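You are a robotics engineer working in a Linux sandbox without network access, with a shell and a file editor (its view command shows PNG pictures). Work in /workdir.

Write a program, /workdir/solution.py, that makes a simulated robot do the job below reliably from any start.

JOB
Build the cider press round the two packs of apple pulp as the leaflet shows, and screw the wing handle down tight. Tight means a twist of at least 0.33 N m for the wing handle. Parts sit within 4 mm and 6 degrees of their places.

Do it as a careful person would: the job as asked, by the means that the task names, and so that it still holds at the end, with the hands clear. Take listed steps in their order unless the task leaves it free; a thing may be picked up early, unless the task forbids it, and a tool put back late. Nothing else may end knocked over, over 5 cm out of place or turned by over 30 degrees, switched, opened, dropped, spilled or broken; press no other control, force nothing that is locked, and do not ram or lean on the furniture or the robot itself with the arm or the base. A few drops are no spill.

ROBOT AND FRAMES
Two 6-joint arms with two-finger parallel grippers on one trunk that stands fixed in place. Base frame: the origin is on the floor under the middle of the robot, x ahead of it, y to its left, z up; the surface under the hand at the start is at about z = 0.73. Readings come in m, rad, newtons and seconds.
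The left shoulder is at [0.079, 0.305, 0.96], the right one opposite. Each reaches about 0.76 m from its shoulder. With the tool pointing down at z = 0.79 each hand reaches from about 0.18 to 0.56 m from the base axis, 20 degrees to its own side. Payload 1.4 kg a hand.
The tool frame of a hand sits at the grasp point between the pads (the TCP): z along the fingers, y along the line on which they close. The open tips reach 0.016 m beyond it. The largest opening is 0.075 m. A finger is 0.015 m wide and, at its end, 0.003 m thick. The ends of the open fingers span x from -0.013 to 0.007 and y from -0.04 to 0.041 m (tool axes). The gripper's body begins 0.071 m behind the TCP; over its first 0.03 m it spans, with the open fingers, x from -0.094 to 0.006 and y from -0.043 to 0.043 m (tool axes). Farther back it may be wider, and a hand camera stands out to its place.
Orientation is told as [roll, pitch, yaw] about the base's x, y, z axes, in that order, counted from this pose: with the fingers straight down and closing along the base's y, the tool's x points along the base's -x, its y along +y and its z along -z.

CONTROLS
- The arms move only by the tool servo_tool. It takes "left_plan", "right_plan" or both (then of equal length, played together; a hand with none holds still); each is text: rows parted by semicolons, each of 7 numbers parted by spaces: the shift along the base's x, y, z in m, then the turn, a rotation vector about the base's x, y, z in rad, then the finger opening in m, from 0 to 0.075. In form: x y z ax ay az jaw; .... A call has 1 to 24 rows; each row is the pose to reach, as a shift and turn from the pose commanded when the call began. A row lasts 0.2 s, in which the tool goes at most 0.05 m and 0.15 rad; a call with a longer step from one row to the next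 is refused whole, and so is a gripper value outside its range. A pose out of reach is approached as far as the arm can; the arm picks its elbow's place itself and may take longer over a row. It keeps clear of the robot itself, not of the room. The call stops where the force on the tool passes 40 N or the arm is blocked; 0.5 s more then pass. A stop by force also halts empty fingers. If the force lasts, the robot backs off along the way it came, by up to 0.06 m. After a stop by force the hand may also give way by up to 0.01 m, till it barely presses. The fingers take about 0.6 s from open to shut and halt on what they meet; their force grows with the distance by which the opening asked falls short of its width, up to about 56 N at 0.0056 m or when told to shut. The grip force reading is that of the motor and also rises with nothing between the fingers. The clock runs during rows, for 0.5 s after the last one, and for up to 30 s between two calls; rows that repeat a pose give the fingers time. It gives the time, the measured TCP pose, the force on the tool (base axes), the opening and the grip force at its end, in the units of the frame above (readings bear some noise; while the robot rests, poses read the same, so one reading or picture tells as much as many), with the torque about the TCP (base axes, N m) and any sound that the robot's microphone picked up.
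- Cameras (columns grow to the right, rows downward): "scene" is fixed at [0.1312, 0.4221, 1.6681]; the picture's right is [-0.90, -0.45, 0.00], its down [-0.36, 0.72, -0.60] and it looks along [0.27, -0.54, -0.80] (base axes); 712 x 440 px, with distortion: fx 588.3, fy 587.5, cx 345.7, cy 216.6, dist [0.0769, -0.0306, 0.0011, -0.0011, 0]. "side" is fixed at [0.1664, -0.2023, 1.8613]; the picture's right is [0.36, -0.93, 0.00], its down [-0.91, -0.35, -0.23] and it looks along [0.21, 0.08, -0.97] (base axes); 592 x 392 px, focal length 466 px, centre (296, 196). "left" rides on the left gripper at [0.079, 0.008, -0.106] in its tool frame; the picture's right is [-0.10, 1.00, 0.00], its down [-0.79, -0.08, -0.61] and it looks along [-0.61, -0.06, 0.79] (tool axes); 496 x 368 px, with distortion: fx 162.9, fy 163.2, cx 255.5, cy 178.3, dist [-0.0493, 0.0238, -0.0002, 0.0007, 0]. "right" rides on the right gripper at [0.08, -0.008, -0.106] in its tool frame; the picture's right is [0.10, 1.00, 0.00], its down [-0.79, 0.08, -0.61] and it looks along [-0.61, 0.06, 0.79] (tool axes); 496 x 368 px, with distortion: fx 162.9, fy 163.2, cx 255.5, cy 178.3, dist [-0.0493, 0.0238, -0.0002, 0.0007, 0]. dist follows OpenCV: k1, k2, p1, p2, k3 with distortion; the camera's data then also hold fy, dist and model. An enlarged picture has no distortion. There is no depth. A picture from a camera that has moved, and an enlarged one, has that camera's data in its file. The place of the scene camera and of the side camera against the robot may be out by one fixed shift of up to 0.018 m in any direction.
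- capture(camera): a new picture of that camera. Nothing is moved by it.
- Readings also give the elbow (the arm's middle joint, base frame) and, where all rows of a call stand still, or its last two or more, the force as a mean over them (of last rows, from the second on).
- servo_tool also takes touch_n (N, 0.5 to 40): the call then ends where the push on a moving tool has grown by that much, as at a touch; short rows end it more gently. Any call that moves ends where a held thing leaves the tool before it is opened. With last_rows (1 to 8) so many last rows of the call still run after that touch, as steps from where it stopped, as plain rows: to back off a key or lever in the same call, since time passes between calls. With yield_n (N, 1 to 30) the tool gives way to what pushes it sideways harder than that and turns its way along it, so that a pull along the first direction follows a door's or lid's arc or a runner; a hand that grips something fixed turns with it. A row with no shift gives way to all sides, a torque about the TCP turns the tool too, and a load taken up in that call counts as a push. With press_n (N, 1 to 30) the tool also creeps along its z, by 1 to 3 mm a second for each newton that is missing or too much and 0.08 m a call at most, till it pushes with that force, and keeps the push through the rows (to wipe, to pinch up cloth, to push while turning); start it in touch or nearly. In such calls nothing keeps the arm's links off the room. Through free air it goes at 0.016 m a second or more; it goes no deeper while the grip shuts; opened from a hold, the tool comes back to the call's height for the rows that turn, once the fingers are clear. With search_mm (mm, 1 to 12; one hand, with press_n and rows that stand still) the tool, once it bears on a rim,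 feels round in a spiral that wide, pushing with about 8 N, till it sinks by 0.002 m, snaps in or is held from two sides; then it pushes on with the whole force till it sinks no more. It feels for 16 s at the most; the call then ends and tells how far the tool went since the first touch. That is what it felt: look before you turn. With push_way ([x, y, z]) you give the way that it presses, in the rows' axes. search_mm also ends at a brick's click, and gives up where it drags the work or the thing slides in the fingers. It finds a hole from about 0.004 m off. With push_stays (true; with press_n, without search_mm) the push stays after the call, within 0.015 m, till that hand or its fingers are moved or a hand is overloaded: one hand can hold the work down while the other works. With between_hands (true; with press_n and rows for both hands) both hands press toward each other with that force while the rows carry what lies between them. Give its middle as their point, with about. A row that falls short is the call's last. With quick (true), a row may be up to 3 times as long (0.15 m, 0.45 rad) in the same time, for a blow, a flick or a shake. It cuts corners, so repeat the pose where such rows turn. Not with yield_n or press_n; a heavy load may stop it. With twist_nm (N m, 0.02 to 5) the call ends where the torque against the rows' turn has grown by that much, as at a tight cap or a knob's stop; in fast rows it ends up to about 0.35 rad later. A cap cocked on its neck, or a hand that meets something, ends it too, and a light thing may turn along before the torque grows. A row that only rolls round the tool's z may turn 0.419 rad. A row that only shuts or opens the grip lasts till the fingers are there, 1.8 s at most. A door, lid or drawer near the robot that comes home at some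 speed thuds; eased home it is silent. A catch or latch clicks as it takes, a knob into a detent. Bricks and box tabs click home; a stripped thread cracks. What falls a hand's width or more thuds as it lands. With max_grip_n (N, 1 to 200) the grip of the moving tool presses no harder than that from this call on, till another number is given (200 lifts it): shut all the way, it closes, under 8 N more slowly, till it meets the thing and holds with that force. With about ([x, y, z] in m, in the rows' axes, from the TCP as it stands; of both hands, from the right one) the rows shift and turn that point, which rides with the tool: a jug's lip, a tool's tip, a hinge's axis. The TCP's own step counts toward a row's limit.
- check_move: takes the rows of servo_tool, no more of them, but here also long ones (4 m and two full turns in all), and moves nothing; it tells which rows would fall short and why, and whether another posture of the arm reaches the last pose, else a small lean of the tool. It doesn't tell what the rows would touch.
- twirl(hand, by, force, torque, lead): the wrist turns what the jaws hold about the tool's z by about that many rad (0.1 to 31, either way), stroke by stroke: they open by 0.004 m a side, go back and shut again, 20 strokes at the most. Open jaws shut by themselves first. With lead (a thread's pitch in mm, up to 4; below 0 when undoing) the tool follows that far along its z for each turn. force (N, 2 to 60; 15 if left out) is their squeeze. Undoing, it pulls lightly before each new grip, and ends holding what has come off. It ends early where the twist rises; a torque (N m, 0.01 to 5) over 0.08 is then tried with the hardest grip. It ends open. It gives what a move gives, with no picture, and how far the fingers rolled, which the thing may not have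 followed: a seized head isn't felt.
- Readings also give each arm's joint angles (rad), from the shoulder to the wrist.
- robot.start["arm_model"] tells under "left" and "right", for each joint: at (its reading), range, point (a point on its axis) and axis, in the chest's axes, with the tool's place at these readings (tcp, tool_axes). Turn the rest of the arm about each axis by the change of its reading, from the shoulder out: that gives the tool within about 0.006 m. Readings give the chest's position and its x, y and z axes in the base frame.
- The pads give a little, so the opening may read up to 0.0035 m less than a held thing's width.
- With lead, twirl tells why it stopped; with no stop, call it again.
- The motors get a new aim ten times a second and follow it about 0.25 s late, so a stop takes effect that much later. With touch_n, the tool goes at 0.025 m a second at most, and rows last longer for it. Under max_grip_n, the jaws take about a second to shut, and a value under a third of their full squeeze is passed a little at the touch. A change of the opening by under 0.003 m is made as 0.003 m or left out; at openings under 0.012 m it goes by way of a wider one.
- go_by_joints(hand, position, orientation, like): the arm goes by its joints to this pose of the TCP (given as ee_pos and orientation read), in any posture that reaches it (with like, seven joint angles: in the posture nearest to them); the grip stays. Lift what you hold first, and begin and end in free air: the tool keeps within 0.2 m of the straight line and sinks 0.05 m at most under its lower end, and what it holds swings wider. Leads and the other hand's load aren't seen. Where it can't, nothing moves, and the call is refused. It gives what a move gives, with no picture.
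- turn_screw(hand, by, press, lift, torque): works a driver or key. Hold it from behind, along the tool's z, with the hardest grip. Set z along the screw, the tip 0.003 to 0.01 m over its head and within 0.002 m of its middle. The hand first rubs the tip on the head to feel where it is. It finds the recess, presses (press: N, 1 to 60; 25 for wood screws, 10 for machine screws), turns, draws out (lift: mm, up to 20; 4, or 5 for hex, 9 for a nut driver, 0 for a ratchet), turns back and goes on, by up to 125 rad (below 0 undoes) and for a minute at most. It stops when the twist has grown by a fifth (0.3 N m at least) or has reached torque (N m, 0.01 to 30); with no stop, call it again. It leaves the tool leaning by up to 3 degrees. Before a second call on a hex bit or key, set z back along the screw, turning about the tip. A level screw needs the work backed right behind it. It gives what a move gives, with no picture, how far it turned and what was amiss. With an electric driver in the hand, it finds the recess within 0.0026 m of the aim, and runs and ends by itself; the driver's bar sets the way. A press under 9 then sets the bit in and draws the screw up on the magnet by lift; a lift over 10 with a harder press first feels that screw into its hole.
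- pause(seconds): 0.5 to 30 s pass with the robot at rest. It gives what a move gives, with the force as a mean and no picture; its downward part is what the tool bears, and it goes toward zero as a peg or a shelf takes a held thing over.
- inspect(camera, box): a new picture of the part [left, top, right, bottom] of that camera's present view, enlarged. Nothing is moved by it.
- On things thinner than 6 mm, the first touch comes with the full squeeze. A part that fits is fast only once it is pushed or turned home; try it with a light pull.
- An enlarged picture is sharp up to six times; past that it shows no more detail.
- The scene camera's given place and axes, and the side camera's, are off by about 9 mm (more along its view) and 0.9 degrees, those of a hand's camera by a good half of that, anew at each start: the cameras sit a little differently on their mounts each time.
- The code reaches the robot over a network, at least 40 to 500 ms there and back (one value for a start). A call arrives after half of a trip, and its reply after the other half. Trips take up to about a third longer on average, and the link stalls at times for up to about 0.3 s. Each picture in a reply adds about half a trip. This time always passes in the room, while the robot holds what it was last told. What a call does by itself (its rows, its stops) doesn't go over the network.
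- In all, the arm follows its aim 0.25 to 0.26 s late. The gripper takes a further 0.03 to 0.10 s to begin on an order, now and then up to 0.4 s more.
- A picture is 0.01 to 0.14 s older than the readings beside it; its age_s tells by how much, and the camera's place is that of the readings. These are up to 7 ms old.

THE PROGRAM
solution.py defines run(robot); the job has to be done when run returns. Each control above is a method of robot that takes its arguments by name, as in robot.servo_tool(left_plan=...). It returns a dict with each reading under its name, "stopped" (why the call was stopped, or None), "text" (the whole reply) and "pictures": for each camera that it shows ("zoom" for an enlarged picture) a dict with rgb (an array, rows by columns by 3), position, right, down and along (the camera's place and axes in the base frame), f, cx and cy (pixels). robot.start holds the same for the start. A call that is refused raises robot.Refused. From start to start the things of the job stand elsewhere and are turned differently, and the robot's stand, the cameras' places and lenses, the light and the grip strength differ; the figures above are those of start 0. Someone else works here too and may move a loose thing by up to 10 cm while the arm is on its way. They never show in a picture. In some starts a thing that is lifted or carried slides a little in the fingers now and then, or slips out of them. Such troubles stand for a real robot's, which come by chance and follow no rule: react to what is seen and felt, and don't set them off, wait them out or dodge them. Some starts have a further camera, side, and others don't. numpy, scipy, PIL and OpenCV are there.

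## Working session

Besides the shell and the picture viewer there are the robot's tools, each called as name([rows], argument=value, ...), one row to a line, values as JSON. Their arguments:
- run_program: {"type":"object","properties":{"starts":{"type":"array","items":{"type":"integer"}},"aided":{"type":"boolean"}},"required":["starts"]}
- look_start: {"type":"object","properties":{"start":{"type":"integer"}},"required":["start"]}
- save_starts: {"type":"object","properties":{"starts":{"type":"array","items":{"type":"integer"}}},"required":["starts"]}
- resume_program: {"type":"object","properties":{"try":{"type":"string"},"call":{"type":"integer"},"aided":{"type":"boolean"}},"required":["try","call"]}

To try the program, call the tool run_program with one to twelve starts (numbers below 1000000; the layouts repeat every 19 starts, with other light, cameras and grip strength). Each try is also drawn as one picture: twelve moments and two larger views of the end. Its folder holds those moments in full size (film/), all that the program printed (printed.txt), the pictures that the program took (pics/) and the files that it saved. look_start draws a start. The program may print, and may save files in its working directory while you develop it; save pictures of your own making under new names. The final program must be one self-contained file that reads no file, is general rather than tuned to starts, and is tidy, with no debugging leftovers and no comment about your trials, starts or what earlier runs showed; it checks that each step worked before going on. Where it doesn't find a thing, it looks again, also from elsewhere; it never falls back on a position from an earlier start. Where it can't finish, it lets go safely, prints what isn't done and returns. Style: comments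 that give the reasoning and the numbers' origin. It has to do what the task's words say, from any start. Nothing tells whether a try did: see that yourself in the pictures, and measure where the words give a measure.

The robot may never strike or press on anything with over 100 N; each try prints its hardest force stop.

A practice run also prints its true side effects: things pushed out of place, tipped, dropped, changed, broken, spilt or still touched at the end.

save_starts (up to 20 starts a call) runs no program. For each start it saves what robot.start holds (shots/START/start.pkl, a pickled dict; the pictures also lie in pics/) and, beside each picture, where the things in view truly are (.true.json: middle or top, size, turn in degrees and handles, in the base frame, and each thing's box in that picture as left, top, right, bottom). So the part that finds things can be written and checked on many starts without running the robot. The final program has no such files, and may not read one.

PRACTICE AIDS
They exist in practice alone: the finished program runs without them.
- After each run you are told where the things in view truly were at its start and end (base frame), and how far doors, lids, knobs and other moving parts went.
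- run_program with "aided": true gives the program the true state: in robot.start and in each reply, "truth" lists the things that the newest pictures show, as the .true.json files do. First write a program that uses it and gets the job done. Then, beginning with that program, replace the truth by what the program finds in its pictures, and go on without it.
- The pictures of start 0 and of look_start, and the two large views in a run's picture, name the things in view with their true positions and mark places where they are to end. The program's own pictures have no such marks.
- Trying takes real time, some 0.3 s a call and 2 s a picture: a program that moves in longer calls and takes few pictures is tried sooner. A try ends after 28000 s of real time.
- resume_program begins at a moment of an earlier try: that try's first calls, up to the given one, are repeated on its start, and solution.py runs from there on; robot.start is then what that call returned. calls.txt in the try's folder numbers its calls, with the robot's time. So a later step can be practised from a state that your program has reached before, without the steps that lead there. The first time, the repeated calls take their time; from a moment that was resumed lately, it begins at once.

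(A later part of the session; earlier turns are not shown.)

run_program(starts=[88,89,90,91,92,93])

```text
start 88: the program ran to its end; ended at 1131 s after 618 calls; force stops 0; side effects: none; picture: runs/052_start88/film.png
truly, at the start (base frame, m): press pan middle [0.443, 0.144, 0.838], turned -90.0 degrees; oak stave middle [0.563, 0.474, 0.796], turned -91.0 degrees; oak stave middle [0.561, 0.384, 0.796], turned -91.0 degrees; oak stave middle [0.508, 0.474, 0.796], turned -91.0 degrees; oak stave middle [0.506, 0.384, 0.796], turned -91.0 degrees; oak stave middle [0.453, 0.475, 0.796], turned -91.0 degrees; oak stave middle [0.451, 0.385, 0.796], turned -91.0 degrees; oak stave middle [0.398, 0.476, 0.796], turned -91.0 degrees; oak stave middle [0.396, 0.386, 0.796], turned -91.0 degrees; pack of apple pulp middle [0.321, 0.492, 0.786], turned 88.0 degrees; half round plate middle [0.401, -0.083, 0.757], turned -91.0 degrees; pack of apple pulp middle [0.305, 0.322, 0.786], turned 134.0 degrees; half round plate middle [0.399, -0.195, 0.757], turned -91.0 degrees; basket hoop middle [0.514, -0.111, 0.759], turned -91.0 degrees; bridge block middle [0.529, -0.225, 0.751], turned -91.0 degrees; thrust collar middle [0.318, -0.128, 0.746], turned 92.0 degrees
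truly, at the end (base frame, m): press pan middle [0.443, 0.144, 0.838], turned -90.0 degrees; oak stave middle [0.399, 0.167, 0.817], turned 67.0 degrees; oak stave middle [0.48, 0.2, 0.817], turned -23.0 degrees; oak stave middle [0.432, 0.201, 0.817], turned -158.0 degrees; oak stave middle [0.432, 0.087, 0.817], turned 157.0 degrees; oak stave middle [0.513, 0.167, 0.817], turned 112.0 degrees; oak stave middle [0.479, 0.087, 0.817], turned -158.0 degrees; oak stave middle [0.399, 0.121, 0.817], turned 112.0 degrees; oak stave middle [0.512, 0.121, 0.818], turned -113.0 degrees; pack of apple pulp middle [0.429, 0.145, 0.807], turned 90.0 degrees; half round plate middle [0.617, 0.057, 0.746], turned -103.0 degrees; pack of apple pulp middle [0.486, 0.144, 0.807], turned -90.0 degrees; half round plate middle [0.484, 0.144, 0.872], turned -90.0 degrees; basket hoop middle [0.454, 0.145, 0.882], turned -91.0 degrees; bridge block middle [0.529, -0.225, 0.751], turned -91.0 degrees; thrust collar middle [0.318, -0.128, 0.746], turned 92.0 degrees
['pack', 'stave', 'stave', 'stave', 'plate', 'plate LOST'] [] 618

start 89: the program ran to its end; ended at 1636 s after 966 calls; force stops 0; side effects: none; picture: runs/052_start89/film.png
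truly, at the start (base frame, m): press pan middle [0.502, 0.196, 0.838], turned -92.0 degrees; oak stave middle [0.63, 0.54, 0.796], turned -89.0 degrees; oak stave middle [0.631, 0.45, 0.796], turned -89.0 degrees; oak stave middle [0.575, 0.539, 0.796], turned -89.0 degrees; oak stave middle [0.576, 0.449, 0.796], turned -89.0 degrees; oak stave middle [0.52, 0.538, 0.796], turned -89.0 degrees; oak stave middle [0.521, 0.448, 0.796], turned -89.0 degrees; oak stave middle [0.465, 0.537, 0.796], turned -89.0 degrees; oak stave middle [0.466, 0.447, 0.796], turned -89.0 degrees; pack of apple pulp middle [0.392, 0.55, 0.786], turned 93.0 degrees; half round plate middle [0.468, -0.033, 0.757], turned -89.0 degrees; pack of apple pulp middle [0.406, 0.435, 0.786], turned -89.0 degrees; half round plate middle [0.442, -0.201, 0.757], turned 162.0 degrees; basket hoop middle [0.582, -0.058, 0.759], turned -89.0 degrees; bridge block middle [0.6, -0.171, 0.751], turned -89.0 degrees; thrust collar middle [0.388, -0.113, 0.746], turned -164.0 degrees
truly, at the end (base frame, m): press pan middle [0.502, 0.196, 0.838], turned -92.0 degrees; oak stave middle [0.459, 0.221, 0.817], turned -115.0 degrees; oak stave middle [0.572, 0.217, 0.817], turned 110.0 degrees; oak stave middle [0.457, 0.174, 0.817], turned 110.0 degrees; oak stave middle [0.54, 0.251, 0.817], turned -25.0 degrees; oak stave middle [0.535, 0.138, 0.817], turned -160.0 degrees; oak stave middle [0.57, 0.17, 0.817], turned -115.0 degrees; oak stave middle [0.493, 0.254, 0.817], turned -160.0 degrees; oak stave middle [0.489, 0.14, 0.817], turned -24.0 degrees; pack of apple pulp middle [0.488, 0.198, 0.807], turned 90.0 degrees; half round plate middle [0.542, 0.194, 0.872], turned -92.0 degrees; pack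 of apple pulp middle [0.543, 0.196, 0.807], turned -92.0 degrees; half round plate middle [0.486, 0.197, 0.872], turned 88.0 degrees; basket hoop middle [0.516, 0.197, 0.881], turned -92.0 degrees; bridge block middle [0.515, 0.195, 0.903], turned -93.0 degrees; thrust collar middle [0.514, 0.195, 0.922], turned -76.0 degrees
['stave', 'stave', 'stave', 'hoop', 'plate', 'plate', 'block', 'collar', 'wing'] [] 966

start 90: the program ran to its end; ended at 491 s after 231 calls; force stops 0; side effects: none; picture: runs/052_start90/film.png
truly, at the start (base frame, m): press pan middle [0.474, 0.018, 0.838], turned -86.0 degrees; oak stave middle [0.615, 0.325, 0.796], turned -90.0 degrees; oak stave middle [0.615, 0.235, 0.796], turned -90.0 degrees; oak stave middle [0.56, 0.325, 0.796], turned -90.0 degrees; oak stave middle [0.56, 0.235, 0.796], turned -90.0 degrees; oak stave middle [0.505, 0.325, 0.796], turned -90.0 degrees; oak stave middle [0.505, 0.235, 0.796], turned -90.0 degrees; oak stave middle [0.45, 0.325, 0.796], turned -90.0 degrees; oak stave middle [0.45, 0.235, 0.796], turned -90.0 degrees; pack of apple pulp middle [0.368, 0.392, 0.786], turned -51.0 degrees; half round plate middle [0.436, -0.233, 0.757], turned -89.0 degrees; pack of apple pulp middle [0.359, 0.22, 0.786], turned -146.0 degrees; half round plate middle [0.439, -0.345, 0.757], turned -89.0 degrees; basket hoop middle [0.551, -0.256, 0.759], turned -89.0 degrees; bridge block middle [0.57, -0.369, 0.751], turned -89.0 degrees; thrust collar middle [0.343, -0.376, 0.746], turned -117.0 degrees
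truly, at the end (base frame, m): press pan middle [0.474, 0.018, 0.838], turned -86.0 degrees; oak stave middle [0.615, 0.325, 0.796], turned -90.0 degrees; oak stave middle [0.615, 0.235, 0.796], turned -90.0 degrees; oak stave middle [0.56, 0.325, 0.796], turned -90.0 degrees; oak stave middle [0.56, 0.235, 0.796], turned -90.0 degrees; oak stave middle [0.505, 0.325, 0.796], turned -90.0 degrees; oak stave middle [0.505, 0.235, 0.796], turned -90.0 degrees; oak stave middle [0.45, 0.325, 0.796], turned -90.0 degrees; oak stave middle [0.45, 0.235, 0.796], turned -90.0 degrees; pack of apple pulp middle [0.368, 0.392, 0.786], turned -51.0 degrees; half round plate middle [0.436, -0.233, 0.757], turned -89.0 degrees; pack of apple pulp middle [0.359, 0.22, 0.786], turned -146.0 degrees; half round plate middle [0.439, -0.345, 0.757], turned -89.0 degrees; basket hoop middle [0.551, -0.256, 0.759], turned -89.0 degrees; bridge block middle [0.57, -0.369, 0.751], turned -89.0 degrees; thrust collar middle [0.343, -0.376, 0.746], turned -117.0 degrees
 line 3417, in main
    w,steps,*held=begin(robot); WW,STEPS=w,steps; out=[]
                  ~~~~~^^^^^^^
  File "solution.py", line 3365, in begin
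    c=Cell(robot); sc=Scout(c); sc.set_out(); return Worker(c,sc),leaflet_steps()
                                ~~~~~~~~~~^^
  File "solution.py", line 1818, in set_out
    rack = next(t for t in self.find(GROUNDS + PARTS) if t.name == "full rack")
                           ~~~~~~~~~^^^^^^^^^^^^^^^^^
  File "solution.py", line 1884, in find
    raise Trouble("not to be seen: " + ", ".join(wanted))
<run_path>.Trouble: not to be seen: full rack

start 91: the program ran to its end; ended at 3470 s after 1343 calls; force stops 0; side effects: none; picture: runs/052_start91/film.png
truly, at the start (base frame, m): press pan middle [0.427, 0.149, 0.838], turned -89.0 degrees; oak stave middle [0.515, 0.475, 0.796], turned -90.0 degrees; oak stave middle [0.515, 0.385, 0.796], turned -90.0 degrees; oak stave middle [0.46, 0.475, 0.796], turned -90.0 degrees; oak stave middle [0.46, 0.385, 0.796], turned -90.0 degrees; oak stave middle [0.405, 0.475, 0.796], turned -90.0 degrees; oak stave middle [0.405, 0.385, 0.796], turned -90.0 degrees; oak stave middle [0.35, 0.475, 0.796], turned -90.0 degrees; oak stave middle [0.35, 0.385, 0.796], turned -90.0 degrees; pack of apple pulp middle [0.289, 0.541, 0.786], turned 72.0 degrees; half round plate middle [0.356, -0.09, 0.757], turned -89.0 degrees; pack of apple pulp middle [0.253, 0.424, 0.786], turned 137.0 degrees; half round plate middle [0.359, -0.202, 0.757], turned -89.0 degrees; basket hoop middle [0.471, -0.113, 0.759], turned -89.0 degrees; bridge block middle [0.49, -0.226, 0.751], turned -89.0 degrees; thrust collar middle [0.288, -0.222, 0.746], turned -89.0 degrees
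truly, at the end (base frame, m): press pan middle [0.427, 0.149, 0.838], turned -89.0 degrees; oak stave middle [0.383, 0.172, 0.817], turned 69.0 degrees; oak stave middle [0.497, 0.127, 0.817], turned 69.0 degrees; oak stave middle [0.496, 0.174, 0.817], turned 114.0 degrees; oak stave middle [0.464, 0.093, 0.817], turned -156.0 degrees; oak stave middle [0.384, 0.124, 0.817], turned -66.0 degrees; oak stave middle [0.418, 0.092, 0.817], turned 159.0 degrees; oak stave middle [0.415, 0.205, 0.817], turned -156.0 degrees; oak stave middle [0.462, 0.207, 0.817], turned -21.0 degrees; pack of apple pulp middle [0.468, 0.152, 0.807], turned -89.0 degrees; half round plate middle [0.468, 0.149, 0.872], turned -89.0 degrees; pack of apple pulp middle [0.414, 0.148, 0.807], turned -89.0 degrees; half round plate middle [0.409, 0.146, 0.872], turned 91.0 degrees; basket hoop middle [0.439, 0.149, 0.881], turned -89.0 degrees; bridge block middle [0.441, 0.149, 0.903], turned -88.0 degrees; thrust collar middle [0.44, 0.15, 0.922], turned -1.0 degrees
['pack', 'pack', 'stave', 'stave', 'stave', 'stave', 'plate', 'plate', 'block', 'collar'] [] 1343

start 92: the program ran to its end; ended at 1681 s after 929 calls; force stops 0; side effects: none; picture: runs/052_start92/film.png
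truly, at the start (base frame, m): press pan middle [0.48, 0.177, 0.838], turned -93.0 degrees; oak stave middle [0.561, 0.532, 0.796], turned -86.0 degrees; oak stave middle [0.567, 0.442, 0.796], turned -86.0 degrees; oak stave middle [0.506, 0.528, 0.796], turned -86.0 degrees; oak stave middle [0.512, 0.439, 0.796], turned -86.0 degrees; oak stave middle [0.451, 0.525, 0.796], turned -86.0 degrees; oak stave middle [0.457, 0.435, 0.796], turned -86.0 degrees; oak stave middle [0.396, 0.521, 0.796], turned -86.0 degrees; oak stave middle [0.402, 0.431, 0.796], turned -86.0 degrees; pack of apple pulp middle [0.306, 0.553, 0.786], turned 172.0 degrees; half round plate middle [0.405, -0.045, 0.757], turned -86.0 degrees; pack of apple pulp middle [0.31, 0.398, 0.786], turned 114.0 degrees; half round plate middle [0.413, -0.157, 0.757], turned -86.0 degrees; basket hoop middle [0.52, -0.063, 0.759], turned -86.0 degrees; bridge block middle [0.545, -0.174, 0.751], turned -86.0 degrees; thrust collar middle [0.343, -0.181, 0.746], turned -86.0 degrees
truly, at the end (base frame, m): press pan middle [0.48, 0.177, 0.838], turned -93.0 degrees; oak stave middle [0.437, 0.203, 0.817], turned -115.0 degrees; oak stave middle [0.519, 0.232, 0.817], turned -26.0 degrees; oak stave middle [0.55, 0.196, 0.817], turned 109.0 degrees; oak stave middle [0.465, 0.121, 0.817], turned 154.0 degrees; oak stave middle [0.472, 0.234, 0.817], turned -161.0 degrees; oak stave middle [0.548, 0.15, 0.817], turned -116.0 degrees; oak stave middle [0.434, 0.156, 0.817], turned 109.0 degrees; oak stave middle [0.512, 0.118, 0.817], turned -161.0 degrees; pack of apple pulp middle [0.466, 0.177, 0.807], turned -93.0 degrees; half round plate middle [0.52, 0.175, 0.872], turned -93.0 degrees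; pack of apple pulp middle [0.522, 0.176, 0.807], turned -93.0 degrees; half round plate middle [0.463, 0.177, 0.872], turned 87.0 degrees; basket hoop middle [0.492, 0.176, 0.882], turned -93.0 degrees; bridge block middle [0.493, 0.175, 0.903], turned -93.0 degrees; thrust collar middle [0.493, 0.176, 0.922], turned -31.0 degrees
['pack', 'stave', 'stave', 'stave', 'stave', 'plate', 'block'] [] 929

start 93: the program ran to its end; ended at 2309 s after 981 calls; force stops 0; side effects: none; picture: runs/052_start93/film.png
truly, at the start (base frame, m): press pan middle [0.453, -0.068, 0.838], turned -80.0 degrees; oak stave middle [0.562, 0.293, 0.796], turned -87.0 degrees; oak stave middle [0.567, 0.203, 0.796], turned -87.0 degrees; oak stave middle [0.508, 0.29, 0.796], turned -87.0 degrees; oak stave middle [0.512, 0.2, 0.796], turned -87.0 degrees; oak stave middle [0.453, 0.287, 0.796], turned -87.0 degrees; oak stave middle [0.457, 0.197, 0.796], turned -87.0 degrees; oak stave middle [0.398, 0.284, 0.796], turned -87.0 degrees; oak stave middle [0.402, 0.194, 0.796], turned -87.0 degrees; pack of apple pulp middle [0.302, 0.324, 0.786], turned -44.0 degrees; half round plate middle [0.394, -0.301, 0.757], turned -87.0 degrees; pack of apple pulp middle [0.342, 0.18, 0.786], turned -87.0 degrees; half round plate middle [0.399, -0.413, 0.757], turned -87.0 degrees; basket hoop middle [0.526, -0.302, 0.759], turned 87.0 degrees; bridge block middle [0.531, -0.434, 0.751], turned -87.0 degrees; thrust collar middle [0.305, -0.424, 0.746], turned 126.0 degrees
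truly, at the end (base frame, m): press pan middle [0.453, -0.068, 0.838], turned -80.0 degrees; oak stave middle [0.517, -0.032, 0.817], turned -58.0 degrees; oak stave middle [0.479, -0.006, 0.817], turned -13.0 degrees; oak stave middle [0.413, -0.098, 0.817], turned -58.0 degrees; oak stave middle [0.432, -0.014, 0.818], turned -148.0 degrees; oak stave middle [0.524, -0.079, 0.818], turned -103.0 degrees; oak stave middle [0.498, -0.118, 0.817], turned -148.0 degrees; oak stave middle [0.405, -0.052, 0.817], turned 77.0 degrees; oak stave middle [0.452, -0.126, 0.817], turned 167.0 degrees; pack of apple pulp middle [0.438, -0.071, 0.807], turned 100.0 degrees; half round plate middle [0.494, -0.061, 0.872], turned -80.0 degrees; pack of apple pulp middle [0.494, -0.061, 0.807], turned -80.0 degrees; half round plate middle [0.435, -0.07, 0.872], turned 100.0 degrees; basket hoop middle [0.465, -0.067, 0.882], turned 99.0 degrees; bridge block middle [0.466, -0.065, 0.903], turned -81.0 degrees; thrust collar middle [0.464, -0.066, 0.922], turned 91.0 degrees
['stave', 'stave', 'stave', 'hoop', 'plate', 'plate', 'block', 'collar', 'wing LOST'] [] 981
```

```bash
cd /workdir && for s in 88 89 91 92 93; do echo == $s; W=170 ./lg 052_start$s 'DROPPED|hunted|UNRECOV|PLAN push|PLAN none' | cut -c1-150; done
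```

```text
== 88
 71 TROUBLE DROPPED pack row 15 from [0.46  0.226 0.864] up [ 0.02 -0.01  1.  ] gap 0.0
 85 TROUBLE hunted pack moved [-29.2  -9.3 -41. ] to [0.431 0.216 0.823] up [ 0.04 -0.05  1.  ] t 179.2
200 TROUBLE DROPPED stave row 3 from [0.508 0.386 0.827] up [-0.   -0.01  1.  ] gap 0.0
213 TROUBLE hunted stave moved [ -1.   -0.4 -31.2] to [0.507 0.385 0.796] up [ 0. -0.  1.] t 412.8
262 TROUBLE DROPPED stave row 4 from [0.398 0.387 0.834] up [0.   0.01 1.  ] gap 0.0
275 TROUBLE hunted stave moved [ -2.4  35.7 -36.3] to [0.396 0.422 0.798] up [-0.02 -0.53  0.85] t 520.5
418 TROUBLE DROPPED stave row 4 from [0.482 0.452 0.839] up [-0.    0.01  1.  ] gap 0.0
430 TROUBLE hunted stave moved [-54.3 -76.6 -72.8] to [0.428 0.375 0.766] up [1. 0. 0.] t 780.8
572 TROUBLE DROPPED plate row 17 from [0.526 0.125 0.941] up [ 0.13 -0.07  0.99] gap 0.0
586 TROUBLE hunted plate moved [  89.9  -68.5 -197. ] to [0.616 0.056 0.744] up [-0.84 -0.01 -0.55] t 1064.5
618 PLAN none plate [(array([0.616, 0.056, 0.744]), array([-0.84, -0.01, -0.55]))]
618 TROUBLE UNRECOVERED plate no plate could be brought to its place
== 89
179 TROUBLE DROPPED stave row 19 from [0.443 0.118 0.868] up [0.   0.01 1.  ] gap 0.0
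193 TROUBLE hunted stave moved [ 65.8  15.3 -85.3] to [0.509 0.133 0.783] up [ 1.   -0.    0.01] t 326.3
304 TROUBLE DROPPED stave row 4 from [0.458 0.545 0.834] up [ 0.   -0.01  1.  ] gap 0.0
318 TROUBLE hunted stave moved [ -0.4   0.4 -38. ] to [0.458 0.545 0.796] up [0. 0. 1.] t 521.0
468 TROUBLE DROPPED stave row 2 from [0.59  0.464 0.833] up [ 0.01 -0.    1.  ] gap 0.0
482 TROUBLE hunted stave moved [103.7  44.9 -83.4] to [0.694 0.509 0.75 ] up [ 0.96 -0.04  0.28] t 772.8
564 TROUBLE DROPPED hoop row 3 from [0.562 0.009 0.872] up [ 0.03 -0.03  1.  ] gap 0.0
577 TROUBLE hunted hoop moved [   8.6  -13.3 -114.3] to [ 0.57  -0.005  0.758] up [ 0. -0.  1.] t 932.6
627 TROUBLE DROPPED plate row 6 from [0.594 0.051 0.945] up [ 0.27 -0.2   0.94] gap 0.0
640 TROUBLE hunted plate moved [ -12.6  -20.7 -189.3] to [0.582 0.03  0.756] up [ 0.04 -0.02  1.  ] t 1033.7
693 TROUBLE DROPPED plate row 8 from [ 0.455 -0.091  0.784] up [ 0. -0.  1.] gap 0.0
708 TROUBLE hunted plate moved [ 10.9  -4.7 -27.5] to [ 0.466 -0.095  0.756] up [-0.01  0.01  1.  ] t 1145.0
763 TROUBLE hunted block moved [-23.7  72.1  -0. ] to [ 0.574 -0.091  0.75 ] up [0.   0.01 1.  ] t 1255.1
777 TROUBLE DROPPED block row 4 from [ 0.576 -0.091  0.776] up [ 0.01 -0.    1.  ] gap 0.0
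792 TROUBLE hunted block moved [ -4.9  -1.  -26.6] to [ 0.572 -0.092  0.75 ] up [ 0. -0.  1.] t 1316.4
847 TROUBLE DROPPED collar row 1 from [ 0.406 -0.074  0.809] up [0.02 0.02 1.  ] gap 0.0
861 TROUBLE hunted collar moved [-24.7 -31.3 -64.3] to [ 0.382 -0.106  0.745] up [0.02 0.05 1.  ] t 1428.7
908 TROUBLE DROPPED wing row 3 from [ 0.352 -0.031  0.775] up [0.33 0.26 0.91] gap 0.0
924 TROUBLE hunted wing moved [ -4.5  -1.1 -30.7] to [ 0.348 -0.032  0.744] up [0.07 0.01 1.  ] t 1553.9
== 91
 70 TROUBLE DROPPED pack row 18 from [0.486 0.246 0.87 ] up [ 0.02 -0.02  1.  ] gap 0.0
 84 TROUBLE hunted pack moved [   1.1   53.  -113.9] to [0.487 0.299 0.756] up [-0.98  0.1   0.17] t 205.1
121 PLAN none pack [(array([0.487, 0.299, 0.756]), array([-0.98,  0.1 ,  0.17]))]
121 PLAN push TROUBLE Shove 0.0 None left pack [0.487 0.299 0.756] [-0.98  0.1   0.17] tool [ 0.  0. -1.] by [-26.9  10.8   0. ] want [0.473 0.305 0.7
135 PLAN none pack [(array([0.487, 0.3  , 0.756]), array([-0.98,  0.1 ,  0.18]))]
135 PLAN push TROUBLE Shove 0.0 None left pack [0.487 0.3   0.756] [-0.98  0.1   0.18] tool [ 0.31  0.   -0.95] by [-41.4  15.    0. ] want [0.46  0.3
148 PLAN none pack [(array([0.484, 0.301, 0.76 ]), array([-1.  ,  0.04,  0.09]))]
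148 PLAN push TROUBLE Shove 0.0 None left pack [0.484 0.301 0.76 ] [-1.    0.04  0.09] tool [ 0.    0.31 -0.95] by [-63.8  37.4   0. ] want [0.445 0.3
166 PLAN none pack [(array([0.487, 0.303, 0.756]), array([-0.98,  0.08,  0.17]))]
166 PLAN push TROUBLE Shove 0.0 None left pack [0.487 0.303 0.756] [-0.98  0.08  0.17] tool [ 0.27  0.15 -0.95] by [-40.4  17.5   0. ] want [0.465 0.3
179 PLAN none pack [(array([0.485, 0.293, 0.752]), array([-0.99, -0.02, -0.11]))]
179 PLAN push TROUBLE Shove 0.0 None left pack [0.485 0.293 0.752] [-0.99 -0.02 -0.11] tool [ 0.  0. -1.] by [-76.9  44.9   0. ] want [0.427 0.303 0.7
213 TROUBLE hunted pack moved [60.9 -0.5  6.1] to [0.488 0.302 0.756] up [-0.98  0.06  0.18] t 611.1
213 PLAN none pack [(array([0.488, 0.302, 0.756]), array([-0.98,  0.06,  0.18]))]
213 PLAN push TROUBLE Shove 0.0 None left pack [0.488 0.302 0.756] [-0.98  0.06  0.18] tool [ 0.15  0.27 -0.95] by [-39.1  20.2   0. ] want [0.468 0.3
228 PLAN none pack [(array([0.488, 0.303, 0.756]), array([-0.98,  0.06,  0.18]))]
228 PLAN push TROUBLE Shove 0.0 None left pack [0.488 0.303 0.756] [-0.98  0.06  0.18] tool [ 0.  0. -1.] by [-39.1  20.1   0. ] want [0.464 0.305 0.7
244 PLAN none pack [(array([0.49 , 0.303, 0.756]), array([-0.98,  0.04,  0.17]))]
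244 PLAN push TROUBLE Shove 0.0 None left pack [0.49  0.303 0.756] [-0.98  0.04  0.17] tool [ 0.27  0.15 -0.95] by [-56.5  17.    0. ] want [0.449 0.3
257 PLAN none pack [(array([0.485, 0.294, 0.749]), array([-0.99,  0.08, -0.12]))]
257 PLAN push TROUBLE Shove 0.0 None left pack [0.485 0.294 0.749] [-0.99  0.08 -0.12] tool [ 0.31  0.   -0.95] by [-40.8  16.4   0. ] want [0.457 0.3
272 PLAN none pack [(array([0.471, 0.313, 0.755]), array([-0.98,  0.1 ,  0.15]))]
272 PLAN push TROUBLE Shove 0.0 None left pack [0.471 0.313 0.755] [-0.98  0.1   0.15] tool [ 0.  0. -1.] by [-59.9  43.4   0. ] want [0.438 0.316 0.7
301 TROUBLE hunted pack moved [ 4.1 -8.3 -8.6] to [0.471 0.313 0.756] up [-0.98  0.09  0.15] t 920.6
301 PLAN none pack [(array([0.471, 0.313, 0.756]), array([-0.98,  0.09,  0.15]))]
301 PLAN push TROUBLE Shove 0.0 None left pack [0.471 0.313 0.756] [-0.98  0.09  0.15] tool [ 0.  0. -1.] by [-65.7  34.1   0. ] want [0.432 0.312 0.7
333 TROUBLE hunted pack moved [39.9  1.   5.4] to [0.472 0.313 0.755] up [-0.98  0.08  0.16] t 1011.1
333 PLAN none pack [(array([0.472, 0.313, 0.755]), array([-0.98,  0.08,  0.16]))]
333 PLAN push TROUBLE Shove 0.0 None left pack [0.472 0.313 0.755] [-0.98  0.08  0.16] tool [ 0.  0. -1.] by [-129.4   34.8    0. ] want [0.376 0.305 
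366 TROUBLE hunted pack moved [95.3  7.7  5.4] to [0.472 0.312 0.755] up [-0.99  0.08  0.14] t 1104.9
366 PLAN none pack [(array([0.472, 0.312, 0.755]), array([-0.99,  0.08,  0.14]))]
366 PLAN push TROUBLE Shove 0.0 None left pack [0.472 0.312 0.755] [-0.99  0.08  0.14] tool [ 0.  0. -1.] by [-130.9   28.4    0. ] want [0.371 0.302 
402 TROUBLE hunted pack moved [85.4  7.9  5.3] to [0.457 0.31  0.755] up [-0.99  0.04  0.16] t 1208.7
402 PLAN none pack [(array([0.457, 0.31 , 0.755]), array([-0.99,  0.04,  0.16]))]
402 PLAN push TROUBLE Shove 0.0 None left pack [0.457 0.31  0.755] [-0.99  0.04  0.16] tool [ 0.  0. -1.] by [-133.7    8.6    0. ] want [0.348 0.293 
422 PLAN none pack [(array([0.411, 0.298, 0.753]), array([-0.96, -0.29, -0.06]))]
422 PLAN push TROUBLE Shove 0.0 None left pack [0.411 0.298 0.753] [-0.96 -0.29 -0.06] tool [ 0.  0. -1.] by [-132.2  -21.6    0. ] want [0.301 0.264 
444 PLAN none pack [(array([0.302, 0.282, 0.753]), array([-0.99,  0.05,  0.1 ]))]
444 PLAN push TROUBLE Shove 0.0 None left pack [0.302 0.282 0.753] [-0.99  0.05  0.1 ] tool [-0.27  0.15 -0.95] by [-32.1 -30.1   0. ] want [0.282 0.2
459 PLAN none pack [(array([0.277, 0.257, 0.75 ]), array([-1.  ,  0.01, -0.  ]))]
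459 PLAN push TROUBLE Righting None False left pack [0.277 0.257 0.75 ] [-1.    0.01 -0.  ] tool [-0.    0.42 -0.91] by [10.5 12.3 -0. ] want [0.282 0
481 PLAN none pack [(array([0.288, 0.283, 0.751]), array([-0.99,  0.16,  0.04]))]
481 PLAN push TROUBLE Righting None True left pack [0.288 0.283 0.751] [-0.99  0.16  0.04] tool [-0.01  0.42 -0.91] by [ -4.2 125.2  95.9] want [0.286
541 TROUBLE hunted pack moved [ 6.   0.5 -0.5] to [0.28  0.351 0.786] up [ 0. -0.  1.] t 1583.5
556 TROUBLE DROPPED pack row 10 from [0.325 0.289 0.804] up [ 0.01 -0.01  1.  ] gap 0.0
572 TROUBLE hunted pack moved [-12.9  -2.1 -27.4] to [0.312 0.287 0.777] up [-0.   -0.01  1.  ] t 1678.8
621 TROUBLE DROPPED stave row 7 from [0.51  0.281 0.827] up [-0.01 -0.    1.  ] gap 0.0
634 TROUBLE hunted stave moved [-12.6  35.8 -40.2] to [0.497 0.316 0.787] up [-0.  0.  1.] t 1844.1
711 TROUBLE DROPPED stave row 20 from [0.517 0.162 0.86 ] up [-0.01 -0.    1.  ] gap 0.0
725 TROUBLE hunted stave moved [  39.   108.4 -125.7] to [0.556 0.271 0.734] up [-1. -0.  0.] t 2049.4
876 TROUBLE DROPPED stave row 2 from [0.427 0.421 0.858] up [-0.02 -0.02  1.  ] gap 0.0
892 TROUBLE hunted stave moved [ 25.3  49.7 -72.2] to [0.452 0.471 0.786] up [-0.79  0.01  0.61] t 2431.5
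977 TROUBLE DROPPED stave row 3 from [0.38  0.389 0.841] up [-0.01 -0.    1.  ] gap 0.0
990 TROUBLE hunted stave moved [ 12.7  72.9 -51.9] to [0.392 0.462 0.789] up [0.65 0.18 0.74] t 2650.2
1060 TROUBLE DROPPED plate row 6 from [ 0.434 -0.012  0.915] up [-0.01 -0.    1.  ] gap 0.0
1073 TROUBLE hunted plate moved [  11.7   -0.6 -160.3] to [ 0.446 -0.012  0.754] up [ 0.04 -0.12  0.99] t 2834.7
1123 TROUBLE DROPPED plate row 4 from [ 0.337 -0.147  0.773] up [-0.   -0.01  1.  ] gap 0.0
1137 TROUBLE hunted plate moved [ 29.9 -32.  -16.2] to [ 0.367 -0.179  0.757] up [ 0.02 -0.01  1.  ] t 2988.3
1185 TROUBLE DROPPED block row 3 from [ 0.487 -0.229  0.774] up [ 0.01 -0.    1.  ] gap 0.0
1198 TROUBLE hunted block moved [ -0.2   1.1 -23.9] to [ 0.487 -0.228  0.75 ] up [-0.   -0.01  1.  ] t 3127.6
1264 TROUBLE DROPPED collar row 8 from [ 0.435 -0.017  0.784] up [ 0.01 -0.01  1.  ] gap 0.0
1277 TROUBLE hunted collar moved [-26.5 -46.5 -39.7] to [ 0.408 -0.064  0.745] up [-0.01  0.02  1.  ] t 3300.2
== 92
106 TROUBLE DROPPED pack row 7 from [0.352 0.359 0.84 ] up [-0.01 -0.    1.  ] gap 0.0
119 TROUBLE hunted pack moved [-92.  -11.4 -90.3] to [0.26  0.348 0.75 ] up [-1.  0.  0.] t 223.9
119 PLAN none pack [(array([0.26 , 0.348, 0.75 ]), array([-1.,  0.,  0.]))]
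119 PLAN push TROUBLE Shove 0.0 None left pack [0.26  0.348 0.75 ] [-1.  0.  0.] tool [ 0.  0. -1.] by [  53.5 -122.9    0. ] want [0.325 0.268 0.75 ]
224 TROUBLE DROPPED stave row 1 from [0.494 0.368 0.832] up [0.01 0.01 1.  ] gap 0.0
239 TROUBLE hunted stave moved [-34.   56.6 -35.9] to [0.46  0.425 0.796] up [-0. -0.  1.] t 482.1
292 TROUBLE DROPPED stave row 1 from [0.497 0.408 0.838] up [0.02 0.01 1.  ] gap 0.0
305 TROUBLE hunted stave moved [ 55.9 -73.  -97.9] to [0.553 0.335 0.74 ] up [-0.99  0.01  0.1 ] t 602.0
396 TROUBLE DROPPED stave row 4 from [0.41  0.428 0.837] up [-0.01 -0.    1.  ] gap 0.0
409 TROUBLE hunted stave moved [ -4.   -1.  -41.2] to [0.406 0.427 0.796] up [0. 0. 1.] t 798.1
546 TROUBLE DROPPED stave row 4 from [0.4   0.518 0.834] up [ 0. -0.  1.] gap 0.0
559 TROUBLE hunted stave moved [ -1.2  -1.  -38.3] to [0.399 0.517 0.796] up [-0. -0.  1.] t 1047.5
711 TROUBLE DROPPED plate row 2 from [ 0.424 -0.159  0.771] up [ 0. -0.  1.] gap 14.9
767 TROUBLE hunted plate moved [-0.4 -0.6 -1.5] to [0.296 0.1   0.747] up [-0. -0.  1.] t 1387.4
817 TROUBLE DROPPED block row 10 from [0.369 0.039 0.765] up [-0. -0.  1.] gap 0.0
832 TROUBLE hunted block moved [ 45.    5.4 -24.2] to [0.414 0.044 0.741] up [0.   0.03 1.  ] t 1509.0
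== 93
280 TROUBLE DROPPED stave row 10 from [0.574 0.094 0.837] up [-0.01 -0.    1.  ] gap 0.0
294 TROUBLE hunted stave moved [ 52.7  89.9 -97.2] to [0.627 0.184 0.74 ] up [-0.99 -0.1   0.08] t 668.1
375 TROUBLE DROPPED stave row 13 from [ 0.523 -0.022  0.847] up [-0.  0.  1.] gap 0.0
406 TROUBLE hunted stave moved [  83.1   33.3 -113.1] to [0.606 0.011 0.734] up [1.   0.01 0.  ] t 935.9
435 PLAN none stave [(array([0.626, 0.184, 0.74 ]), array([-0.99, -0.1 ,  0.08])), (array([0.606, 0.011, 0.734]), array([1.  , 0.01, 0.  ]))]
435 PLAN push TROUBLE Shove 0.0 None left stave [0.626 0.184 0.74 ] [-0.99 -0.1   0.08] tool [ 0.53  0.   -0.85] by [-46.3 -57.7   0. ] want [0.587 0.
451 PLAN none stave [(array([0.596, 0.131, 0.742]), array([-0.99, -0.04, -0.12])), (array([0.606, 0.011, 0.734]), array([1.  , 0.01, 0.  ]))]
451 PLAN push TROUBLE Shove 2.5 None left stave [0.596 0.131 0.742] [-0.99 -0.04 -0.12] tool [ 0.53  0.   -0.85] by [-109.3  -49.6   -4. ] want [0.489
485 TROUBLE hunted stave moved [ 16.9  16.6 -23. ] to [0.543 0.096 0.74 ] up [ 0.99 -0.1   0.06] t 1134.7
501 TROUBLE DROPPED stave row 20 from [0.34  0.062 0.763] up [1.   0.02 0.02] gap 0.0
514 TROUBLE hunted stave moved [  6.    5.  -28.9] to [0.347 0.067 0.735] up [-1. -0.  0.] t 1221.7
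551 PLAN none stave [(array([0.605, 0.011, 0.734]), array([1.  , 0.01, 0.  ]))]
551 PLAN push TROUBLE Shove 2.5 None left stave [0.605 0.011 0.734] [1.   0.01 0.  ] tool [ 0.26 -0.46 -0.85] by [-6.3 59.7 -4. ] want [0.598 0.07  0.
571 PLAN none stave [(array([0.605, 0.06 , 0.735]), array([ 1., -0.,  0.]))]
571 PLAN push TROUBLE Shove 0.0 None left stave [0.605 0.06  0.735] [ 1. -0.  0.] tool [ 0.35 -0.61 -0.71] by [13.2 25.8  0. ] want [0.606 0.072 0.736
585 PLAN none stave [(array([0.608, 0.066, 0.738]), array([1.  , 0.02, 0.02]))]
585 PLAN push TROUBLE Shove 2.5 None left stave [0.608 0.066 0.738] [1.   0.02 0.02] tool [ 0.26 -0.46 -0.85] by [-44.3   7.9  -4. ] want [0.565 0.075
673 TROUBLE DROPPED hoop row 4 from [ 0.528 -0.299  0.788] up [-0.02  0.01  1.  ] gap 0.0
686 TROUBLE hunted hoop moved [ -7.8  -0.3 -30.5] to [ 0.52  -0.299  0.758] up [ 0.01 -0.    1.  ] t 1631.5
730 TROUBLE DROPPED plate row 3 from [ 0.392 -0.297  0.784] up [0.03 0.01 1.  ] gap 0.0
743 TROUBLE hunted plate moved [ -4.   -0.4 -27.8] to [ 0.388 -0.297  0.756] up [ 0.02 -0.    1.  ] t 1756.5
796 TROUBLE DROPPED plate row 20 from [ 0.42  -0.067  0.913] up [-0.01 -0.    1.  ] gap 0.0
810 TROUBLE hunted plate moved [-34.8  -1.8 -16.9] to [ 0.385 -0.069  0.896] up [-0.02  0.    1.  ] t 1907.1
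858 TROUBLE DROPPED block row 2 from [ 0.562 -0.335  0.778] up [ 0.01 -0.    1.  ] gap 0.0
872 TROUBLE hunted block moved [-20.2 -60.5 -28.6] to [ 0.542 -0.396  0.75 ] up [-0.01  0.01  1.  ] t 2046.5
915 TROUBLE DROPPED collar row 3 from [ 0.302 -0.422  0.773] up [0. 0. 1.] gap 0.0
928 TROUBLE hunted collar moved [ -1.8   0.2 -29. ] to [ 0.3   -0.421  0.744] up [-0.02 -0.01  1.  ] t 2171.6
966 TROUBLE DROPPED wing row 8 from [ 0.336 -0.237  0.814] up [ 0.49 -0.67  0.56] gap 0.0
981 TROUBLE hunted wing moved [  4.4 -93.3 -61.3] to [ 0.341 -0.331  0.753] up [-0. -0. -1.] t 2306.8
981 PLAN none wing [(array([ 0.341, -0.331,  0.753]), array([-0., -0., -1.]))]
981 TROUBLE UNRECOVERED wing no wing could be brought to its place
```

```bash
cd /workdir && cat src/k_find.py
```

```text
# ------------------------------------------------------------ finding things
def level_grid(low, high, step):
    """Points [row, column, 2] of a level plane; rows run along x and columns along y."""
    return np.stack(np.meshgrid(*(np.arange(a, b, step) for a, b in zip(low, high)), indexing="ij"), -1)


def patch(middle, half_x, half_y, height):
    """Points all through a box that stands on `middle`."""
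    steps = np.linspace(-1, 1, 4)
    return np.array(list(itertools.product(half_x * steps, half_y * steps, (0, height)))) + middle


def laid_flat(shot, image, grid, z):
    """What `image` (of the shot's size) shows at each point of a level plane, and where that is in view."""
    pts = apply(inv(shot.T), np.dstack([grid, np.full(grid.shape[:2], z)]))
    px = shot.view.project(pts)
    seen = shot.view.inside(px) & (pts[..., 2] > 0.05)
    return cv2.remap(image, px.astype(np.float32), None, cv2.INTER_LINEAR, borderMode=cv2.BORDER_REPLICATE), seen


def redness(rgb):
    """1 for the red paint, 0 for oak and all else."""
    c = rgb.astype(np.float32)
    return np.clip(((c[..., 0] - c[..., 1:].max(-1)) / (c[..., 0] + 20) - 0.42) / 0.12, 0, 1)


def red_at(shot, pts):
    column, row = np.round(shot.view.project(apply(inv(shot.T), pts))).astype(int).T
    return redness(shot.view.rgb[np.clip(row, 0, shot.view.height - 1), np.clip(column, 0, shot.view.width - 1)]).mean()


def near(shots, T):
    """The shots that have the place T in view, the finest first."""
    places = {shot: apply(inv(shot.T), T[:3, 3]) for shot in shots}
    shots = [shot for shot, p in places.items() if p[2] > 0.02 and shot.view.inside(shot.view.project(p), -40)]
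    return sorted(shots, key=lambda shot: norm(places[shot]) / shot.view.focal[0])


def resting(shape, up):
    """The pose of a shape on level ground at the origin, with its own direction `up` pointing up."""
    up = unit(up)
    R = rot(unit(np.cross(up, UP) + [1e-9, 0, 0]) * math.acos(up[2]))
    pts = shape.points @ R.T
    return pose(R, -np.r_[(R @ shape.middle)[:2], pts[:, 2].min()])


class Relief:
    """The level edges on which several shots agree, layer by layer over a piece of the table.

    An edge that lies in a layer falls on the same line from every camera; all others are scattered.
    """

    STEP, LAYER = 0.0025, 0.003

    def __init__(self, cell, shots, low, high):
        self.shots, self.grid, self.layers = shots, level_grid(low, high, self.STEP), {}
        self.images = []
        for shot in shots:
            view = shot.view
            px = level_grid((4, 4), (view.height, view.width), 8)[..., ::-1]
            hidden = cell.hidden(shot, apply(shot.T, 1.5 * view.rays(px))).reshape(px.shape[:2])
            free = cv2.resize(cv2.erode(np.float32(~hidden), None), (view.width, view.height))
            self.images.append(np.dstack([view.colour, free]))

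    def layer(self, k):
        if k not in self.layers:
            total, count = 0, 1.0
            for shot, image in zip(self.shots, self.images):
                flat, seen = laid_flat(shot, image, self.grid, TABLE_Z + k * self.LAYER)
                seen = np.float32(seen) * flat[..., 3]
                total, count = total + edge_field(flat[..., :3].copy()) * seen[..., None], count + seen
            self.layers[k] = cv2.split(cv2.GaussianBlur(total / count[..., None], (0, 0), 0.7))
        return self.layers[k]

    def search(self, shape, rests, span, count, front):
        """Scores and poses of the best `count` places beyond x = `front` for a shape in any of `rests`, turned by up to `span`."""
        best, poses = np.full(self.grid.shape[:2], -1, np.float32), []
        which = np.zeros(best.shape, int)
        for rest in rests:
            eye = apply(inv(rest), [0, 0, 50])
            points, tangents, _, sharp = shape.outline(eye)
            ranges = np.linalg.norm(sharp - eye, axis=1)
            shown = shape.depth(eye, (sharp - eye) / ranges[:, None], 0.0006) > ranges - 0.0012
            points, tangents = apply(rest, points), tangents @ rest[:3, :3].T
            pick = np.nonzero(shown & (np.abs(tangents[:, 2]) < 0.6))[0]
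            pick = pick[np.linspace(0, len(pick) - 1, min(len(pick), 90)).astype(int)]
            points, angles = points[pick], np.arctan2(tangents[pick, 1], tangents[pick, 0])
            layers = [self.layer(round((z - TABLE_Z) / self.LAYER)) for z in points[:, 2]]
            for yaw in np.linspace(0, span, math.ceil(span * np.linalg.norm(points[:, :2], axis=1).max() / 0.005), False):
                score = np.zeros_like(best)
                for (i, j), angle, layer in zip(np.round(points @ rz(-yaw)[:, :2] / self.STEP).astype(int), angles, layers):
                    here = np.s_[max(-i, 0):len(best) - max(i, 0), max(-j, 0):best.shape[1] - max(j, 0)]
                    there = np.s_[max(i, 0):len(best) - max(-i, 0), max(j, 0):best.shape[1] - max(-j, 0)]
                    score[here] += math.cos(2 * (angle + yaw)) * layer[0][there] - math.sin(2 * (angle + yaw)) * layer[1][there]
                score /= len(points)
                which[score > best] = len(poses)
                best = np.maximum(best, score)
                poses.append(pose(rz(yaw)) @ rest)
        best[self.grid[..., 0] < front] = -1
        found = []
        for _ in range(count):
            at = np.unravel_index(best.argmax(), best.shape)
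            found.append((float(best[at]), shifted(poses[which[at]], [*self.grid[at], 0])))
            best[np.linalg.norm(self.grid - self.grid[at], axis=2) < 0.012] = -1
        return found


# How each kind may lie: its direction that points up, and the turn (degrees) after which it looks the same.
# A part that was set down on a board's edge leans by about 20 degrees, or has fallen over.
RESTS = {"board": [(UP, 180)], "full rack": [(UP, 360)], "hoop": [(UP, 180)],
         "plate": [(UP, 360), ((1, 0, 0), 360), ((0.5, 0, -1), 360)],
         "block": [(UP, 180), ((0, 1, 0), 180)], "stave": [(UP, 180), ((1, 0, 0), 180)],
         "collar": [(UP, 1), ((0.4, 0, 1), 360)],
         "pack": [(UP, 360), ((1, 0, 0), 180), ((-1, 0, 0), 180)],
         "wing": [(UP, 180), ((0.4, 0, 1), 360), ((0, 0.3, 1), 360), (-UP, 180)] + [((1, y, 0), 360) for y in (-0.2, 0, 0.2)]}
LOOKALIKES = {"hoop": range(12, 180, 12), "pack": [90]}    # turns that only a close fit tells apart
PLACES = level_grid((0.15, -0.7), (0.95, 0.7), 0.005)
WING_CORE = [[0, -0.035, 0.022], [0, -0.012, 0.02], [0, 0.012, 0.02], [0, 0.035, 0.022]]
GROUNDS = ["full rack", "board"]
PARTS = ["pack", "pack", "hoop", "plate", "plate", "block", "collar", "wing"]


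def allowance(thing, shots):
    """What to add to a candidate's score, for its kind and the way it lies."""
    up = thing.T[2, 2]
    if thing.name == "wing":
        return 0.3 * np.mean([red_at(shot, apply(thing.T, WING_CORE)) for shot in near(shots, thing.T)[:4]]) - 0.15 - 0.08 * (up < -0.5)
    # Standing staves hide each other, any two long edges pass for a lying one, and packs are lumpy.
    return {"full rack": 0.08, "stave": 0.14 if up > 0.5 else -0.08, "pack": 0.04}.get(thing.name, 0)


class Scout:
    """Finds the pan and the parts, and finds them again when they have been moved."""

    def __init__(self, cell):
        self.cell = cell
        self.before = {arm: [] for arm in cell.arms.values()}

    def red_disc(self, shot):
        """For each point of PLACES, how much a shot shows a red disc of the pan's size there."""
        r = np.linalg.norm(level_grid((-0.17, -0.17), (0.171, 0.171), 0.005), axis=2)
        disc, ring = r < 0.095, (r > 0.135) & (r < 0.17)
        red, seen = laid_flat(shot, redness(shot.view.rgb), PLACES, TABLE_Z + 0.04)
        return cv2.filter2D(red * seen, -1, np.float32(disc / disc.sum() - ring / ring.sum()))

    def bearing(self, shot, pan):
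        """Take in the direction in which a shot shows the red disc, which is true to about 8 mm; returns if it did."""
        score = self.red_disc(shot) * (np.linalg.norm(PLACES - pan.T[:2, 3], axis=2) < 0.12)
        if score.max() > 0.55:
            peak = np.r_[PLACES.reshape(-1, 2)[score.argmax()], TABLE_Z]
            ray = unit(peak - shot.T[:3, 3]) @ pan.T[:3, :3]
            info = block_diag(np.eye(3) - np.outer(ray, ray), np.zeros((3, 3))) / 0.008 ** 2
            self.cell.belief.fuse(pan, shot, inv(shot.T) @ pose(pan.T[:3, :3], peak), info)
        self.cell.belief.retire(shot)
        return score.max() > 0.55

    def find_pan(self):
        """The pan is the red disc on which the cameras agree; its spout and rib tell its turn."""
        cell = self.cell
        shots = [cell.shoot(camera) for camera in cell.cameras.values()]
        spot = PLACES.reshape(-1, 2)[cv2.GaussianBlur(sum(map(self.red_disc, shots)), (0, 0), 4).argmax()]
        pan = cell.add("pan", None, pose(None, [*spot, TABLE_Z]), spread6([40, 40, 0.5], [0.05, 0.05, 6]))
        cameras = [cell.cameras[shot.name] for shot in shots if self.bearing(shot, pan)]
        shots = [cell.shoot(camera, 1.15 * pan.shape.points + pan.T[:3, 3]) for camera in cameras]
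        # The slots repeat every 45 degrees.
        for turns in ((-15, 0, 15), range(0, 360, 45)):
            cell.choose_turn(pan, shots, turns)
        fits = [cell.track(shot, pan) for shot in shots]
        for shot in shots:
            cell.belief.retire(shot)
        if any(fit and fit.good for fit in fits):
            cell.pan = pan
        else:
            cell.forget(pan)
        return cell.pan is not None

    def set_out(self):
        """Calibrate arms and cameras, and find the pan, the boards and all the parts."""
        cell = self.cell
        # Till the things are known, the hands keep over the height of the tallest: first the spindle, then the staves.
        cell.fixtures.append((box_shape(0.25, 1.0, -0.9, 0.9, TABLE_Z, TABLE_Z + 0.21, step=0.1), np.eye(4)))
        middle = patch([0.5, 0, TABLE_Z], 0.12, 0.25, 0.05)
        for arm in cell.arms.values():
            park(cell, arm, middle)
            cell.find_fingers(arm)
        tries = 0
        while not self.find_pan():
            if (tries := tries + 1) > 2:
                raise Trouble("the pan is not to be seen")
            for arm in cell.arms.values():
                vantage(cell, arm, middle, self.before[arm])
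        cell.fixtures[-1] = box_shape(0.25, 1.0, -0.9, 0.9, TABLE_Z, TABLE_Z + 0.125, step=0.1), np.eye(4)
        place = pose(None, cell.pan.T[:3, 3] + [0.15, 0, 0])
        leaflet = cell.add("leaflet", None, place, spread6([20, 20, 1], [0.2, 1.5, 4]))
        for camera in cell.cameras.values():
            if camera.parent is None:
                cell.look(camera, [leaflet])
        rack = next(t for t in self.find(GROUNDS + PARTS) if t.name == "full rack")
        del cell.fixtures[-1]
        # The staves are easier to find together; each is looked at before it is taken.
        rack.kind = cell.kinds["rack"]
        for place in RACK_PLACES:
            cell.add("stave", rack, pose(None, place), spread6([0.8, 2, 0.3], [0.5, 1, 1.5])).attach(None)

    def views(self, arm, pts, count):
        """Shots of the points from new places of a hand's camera, and from the fixed cameras while nothing hides them."""
        cell, shots, own = self.cell, [], self.cell.cameras[arm.hand]
        fixed = [camera for camera in cell.cameras.values() if camera.parent is None]
        for k in range(count + 1):
            with contextlib.suppress(Trouble):
                if k < count:
                    vantage(cell, arm, pts, self.before[arm])
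                    # The pan is a mark for where the camera is.
                    if all(fit.good for fit in cell.look(own, [cell.pan]).values()):
                        shots.append(cell.shoot(own, pts))
                elif fixed:
                    park(cell, arm, pts)
            for camera in list(fixed):
                if k == count or cell.hidden(camera, pts).mean() < 0.04:
                    shots.append(cell.shoot(camera, pts))
                    fixed.remove(camera)
        return [shot for shot in shots if shot]

    def survey(self):
        """Shots of the table on both sides of the pan."""
        cell, shots, middle = self.cell, [], self.cell.pan.T[:3, 3]
        for hand, arm in cell.arms.items():
            camera, pts = cell.cameras[hand], patch(middle, 0.15, 0.15, 0.15)
            # Two postures round the pan calibrate the arm roughly; at first its camera may be out by 0.1 rad.
            for _ in range(2):
                vantage(cell, arm, pts, self.before[arm])
                if len(self.before[arm]) == 1:
                    self.bearing(cell.shoot(camera), cell.pan)
                cell.look(camera, [cell.pan])
            side = patch(middle + [-0.04, 0.32 * SIDE[hand], 0], 0.22, 0.19, 0.08)
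            shots += self.views(arm, side, 4)
            park(cell, arm, pts)
        return shots

    def find(self, wanted):
        """Find things of the wanted kinds anywhere on the table, looking from ever new places; returns them."""
        cell, shots, found, wanted, visited, spot = self.cell, [], [], list(wanted), [], None
        low, high = (0.15, cell.pan.T[1, 3] - 0.6), cell.pan.T[:2, 3] + [0.25, 0.65]
        for attempt, enough in enumerate((0.72, 0.72, 0.7, 0.68, 0.66, 0.64)):
            if spot is None:
                shots += self.survey()
            else:
                shots += self.views(cell.arms["left" if spot[1] > 0 else "right"], patch([*spot[:2], TABLE_Z], 0.08, 0.08, 0.1), 2)
                visited.append(spot)
            doubts = []
            for group in ([name for name in wanted if (name in GROUNDS) == first] for first in (True, False)):
                if group:
                    things, spots = self.identify(shots, group, low, high, enough)
                    found, doubts = found + things, doubts + spots
                    for thing in things:
                        wanted.remove(thing.name)
            if not wanted:
                break
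            fresh = [p for p in doubts if all(norm(p - old) > 0.04 for old in visited)]
            spot = fresh[0] if fresh and attempt != 2 else None
        for shot in shots:
            cell.belief.retire(shot)
        if wanted:
            raise Trouble("not to be seen: " + ", ".join(wanted))
        return found

    def examine(self, name, T, shots):
        """Add a thing at about the pose T and fit it to the shots; returns it and how well its edges show."""
        cell = self.cell
        T = max(T @ cell.kinds[name].alike, key=lambda one: round(one[2, 2], 6))
        thing = cell.add(name, None, T, np.zeros(6))
        lean = 0.1 if name in GROUNDS else 0.25 / thing.shape.radius
        thing.loosen(spread6([3, 3, min(3, 5 * lean)], [lean, lean, 5]), pose(None, apply(T, thing.shape.middle)))
        fits = [fit for shot in near(shots, T) if (fit := cell.track(shot, thing))]
        return thing, sum(fit.quality * fit.stretches for fit in fits) / (10 + sum(fit.stretches for fit in fits))

    def overlaps(self, name, T, depth):
        """Whether a thing at T would lie in the pan, or reach into a thing that is known."""
        shape = self.cell.kinds[name].shape
        return norm((apply(T, shape.middle) - self.cell.pan.T[:3, 3])[:2]) < 0.12 or any(clearance(shape, T, t.shape, t.T, 0.001)[0] < -depth
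                   or (t.name == name and norm(apply(T, shape.middle) - apply(t.T, shape.middle)) < 0.4 * shape.radius)
                   for t in self.cell.things)

    def identify(self, shots, wanted, low, high, enough):
        """Add those of the `wanted` kinds that the shots show between two corners with a score of `enough`.

        The right kind in the right place scores 0.7 to 1, wood grain and shadows under 0.65. Each
        thing found sharpens what is known of the cameras, so the search is repeated for the rest.
        Returns the things, and the places of the best candidates that fell short.
        """
        cell, relief, tries, found, doubts = self.cell, Relief(self.cell, shots, low, high), [], [], []
        for name in dict.fromkeys(wanted):
            shape, count, hits = cell.kinds[name].shape, wanted.count(name), []
            for up, span in RESTS[name]:
                rests = [shifted(resting(shape, up), [0, 0, TABLE_Z + z]) for z in (0, BOARD)[:2 - (name in GROUNDS)]]
                best = relief.search(shape, rests, span * DEG, count + 25, cell.front())
                best = list(itertools.islice((hit for hit in best if not self.overlaps(name, hit[1], 0.011)), count + 3))
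                hits += best + [(score, turned(T, a * DEG * UP, apply(T, shape.middle)))
                                for score, T in best[:count] for a in LOOKALIKES.get(name, ())]
            for score, T in hits:
                with cell.belief.trial():
                    thing, quality = self.examine(name, T, shots)
                    tries.append((score + quality + allowance(thing, shots), name, thing.T))
                    cell.things.remove(thing)
        wanted = list(wanted)
        for score, name, T in sorted(tries, key=lambda one: -one[0]):
            if name in wanted and not self.overlaps(name, T, 0.006):
                if score >= enough:
                    found.append(self.examine(name, T, shots)[0])
                    wanted.remove(name)
                else:
                    doubts.append(apply(T, cell.kinds[name].shape.middle))
        if found and wanted:
            more, doubts = self.identify(shots, wanted, low, high, enough)
            found += more
        return found, doubts
```

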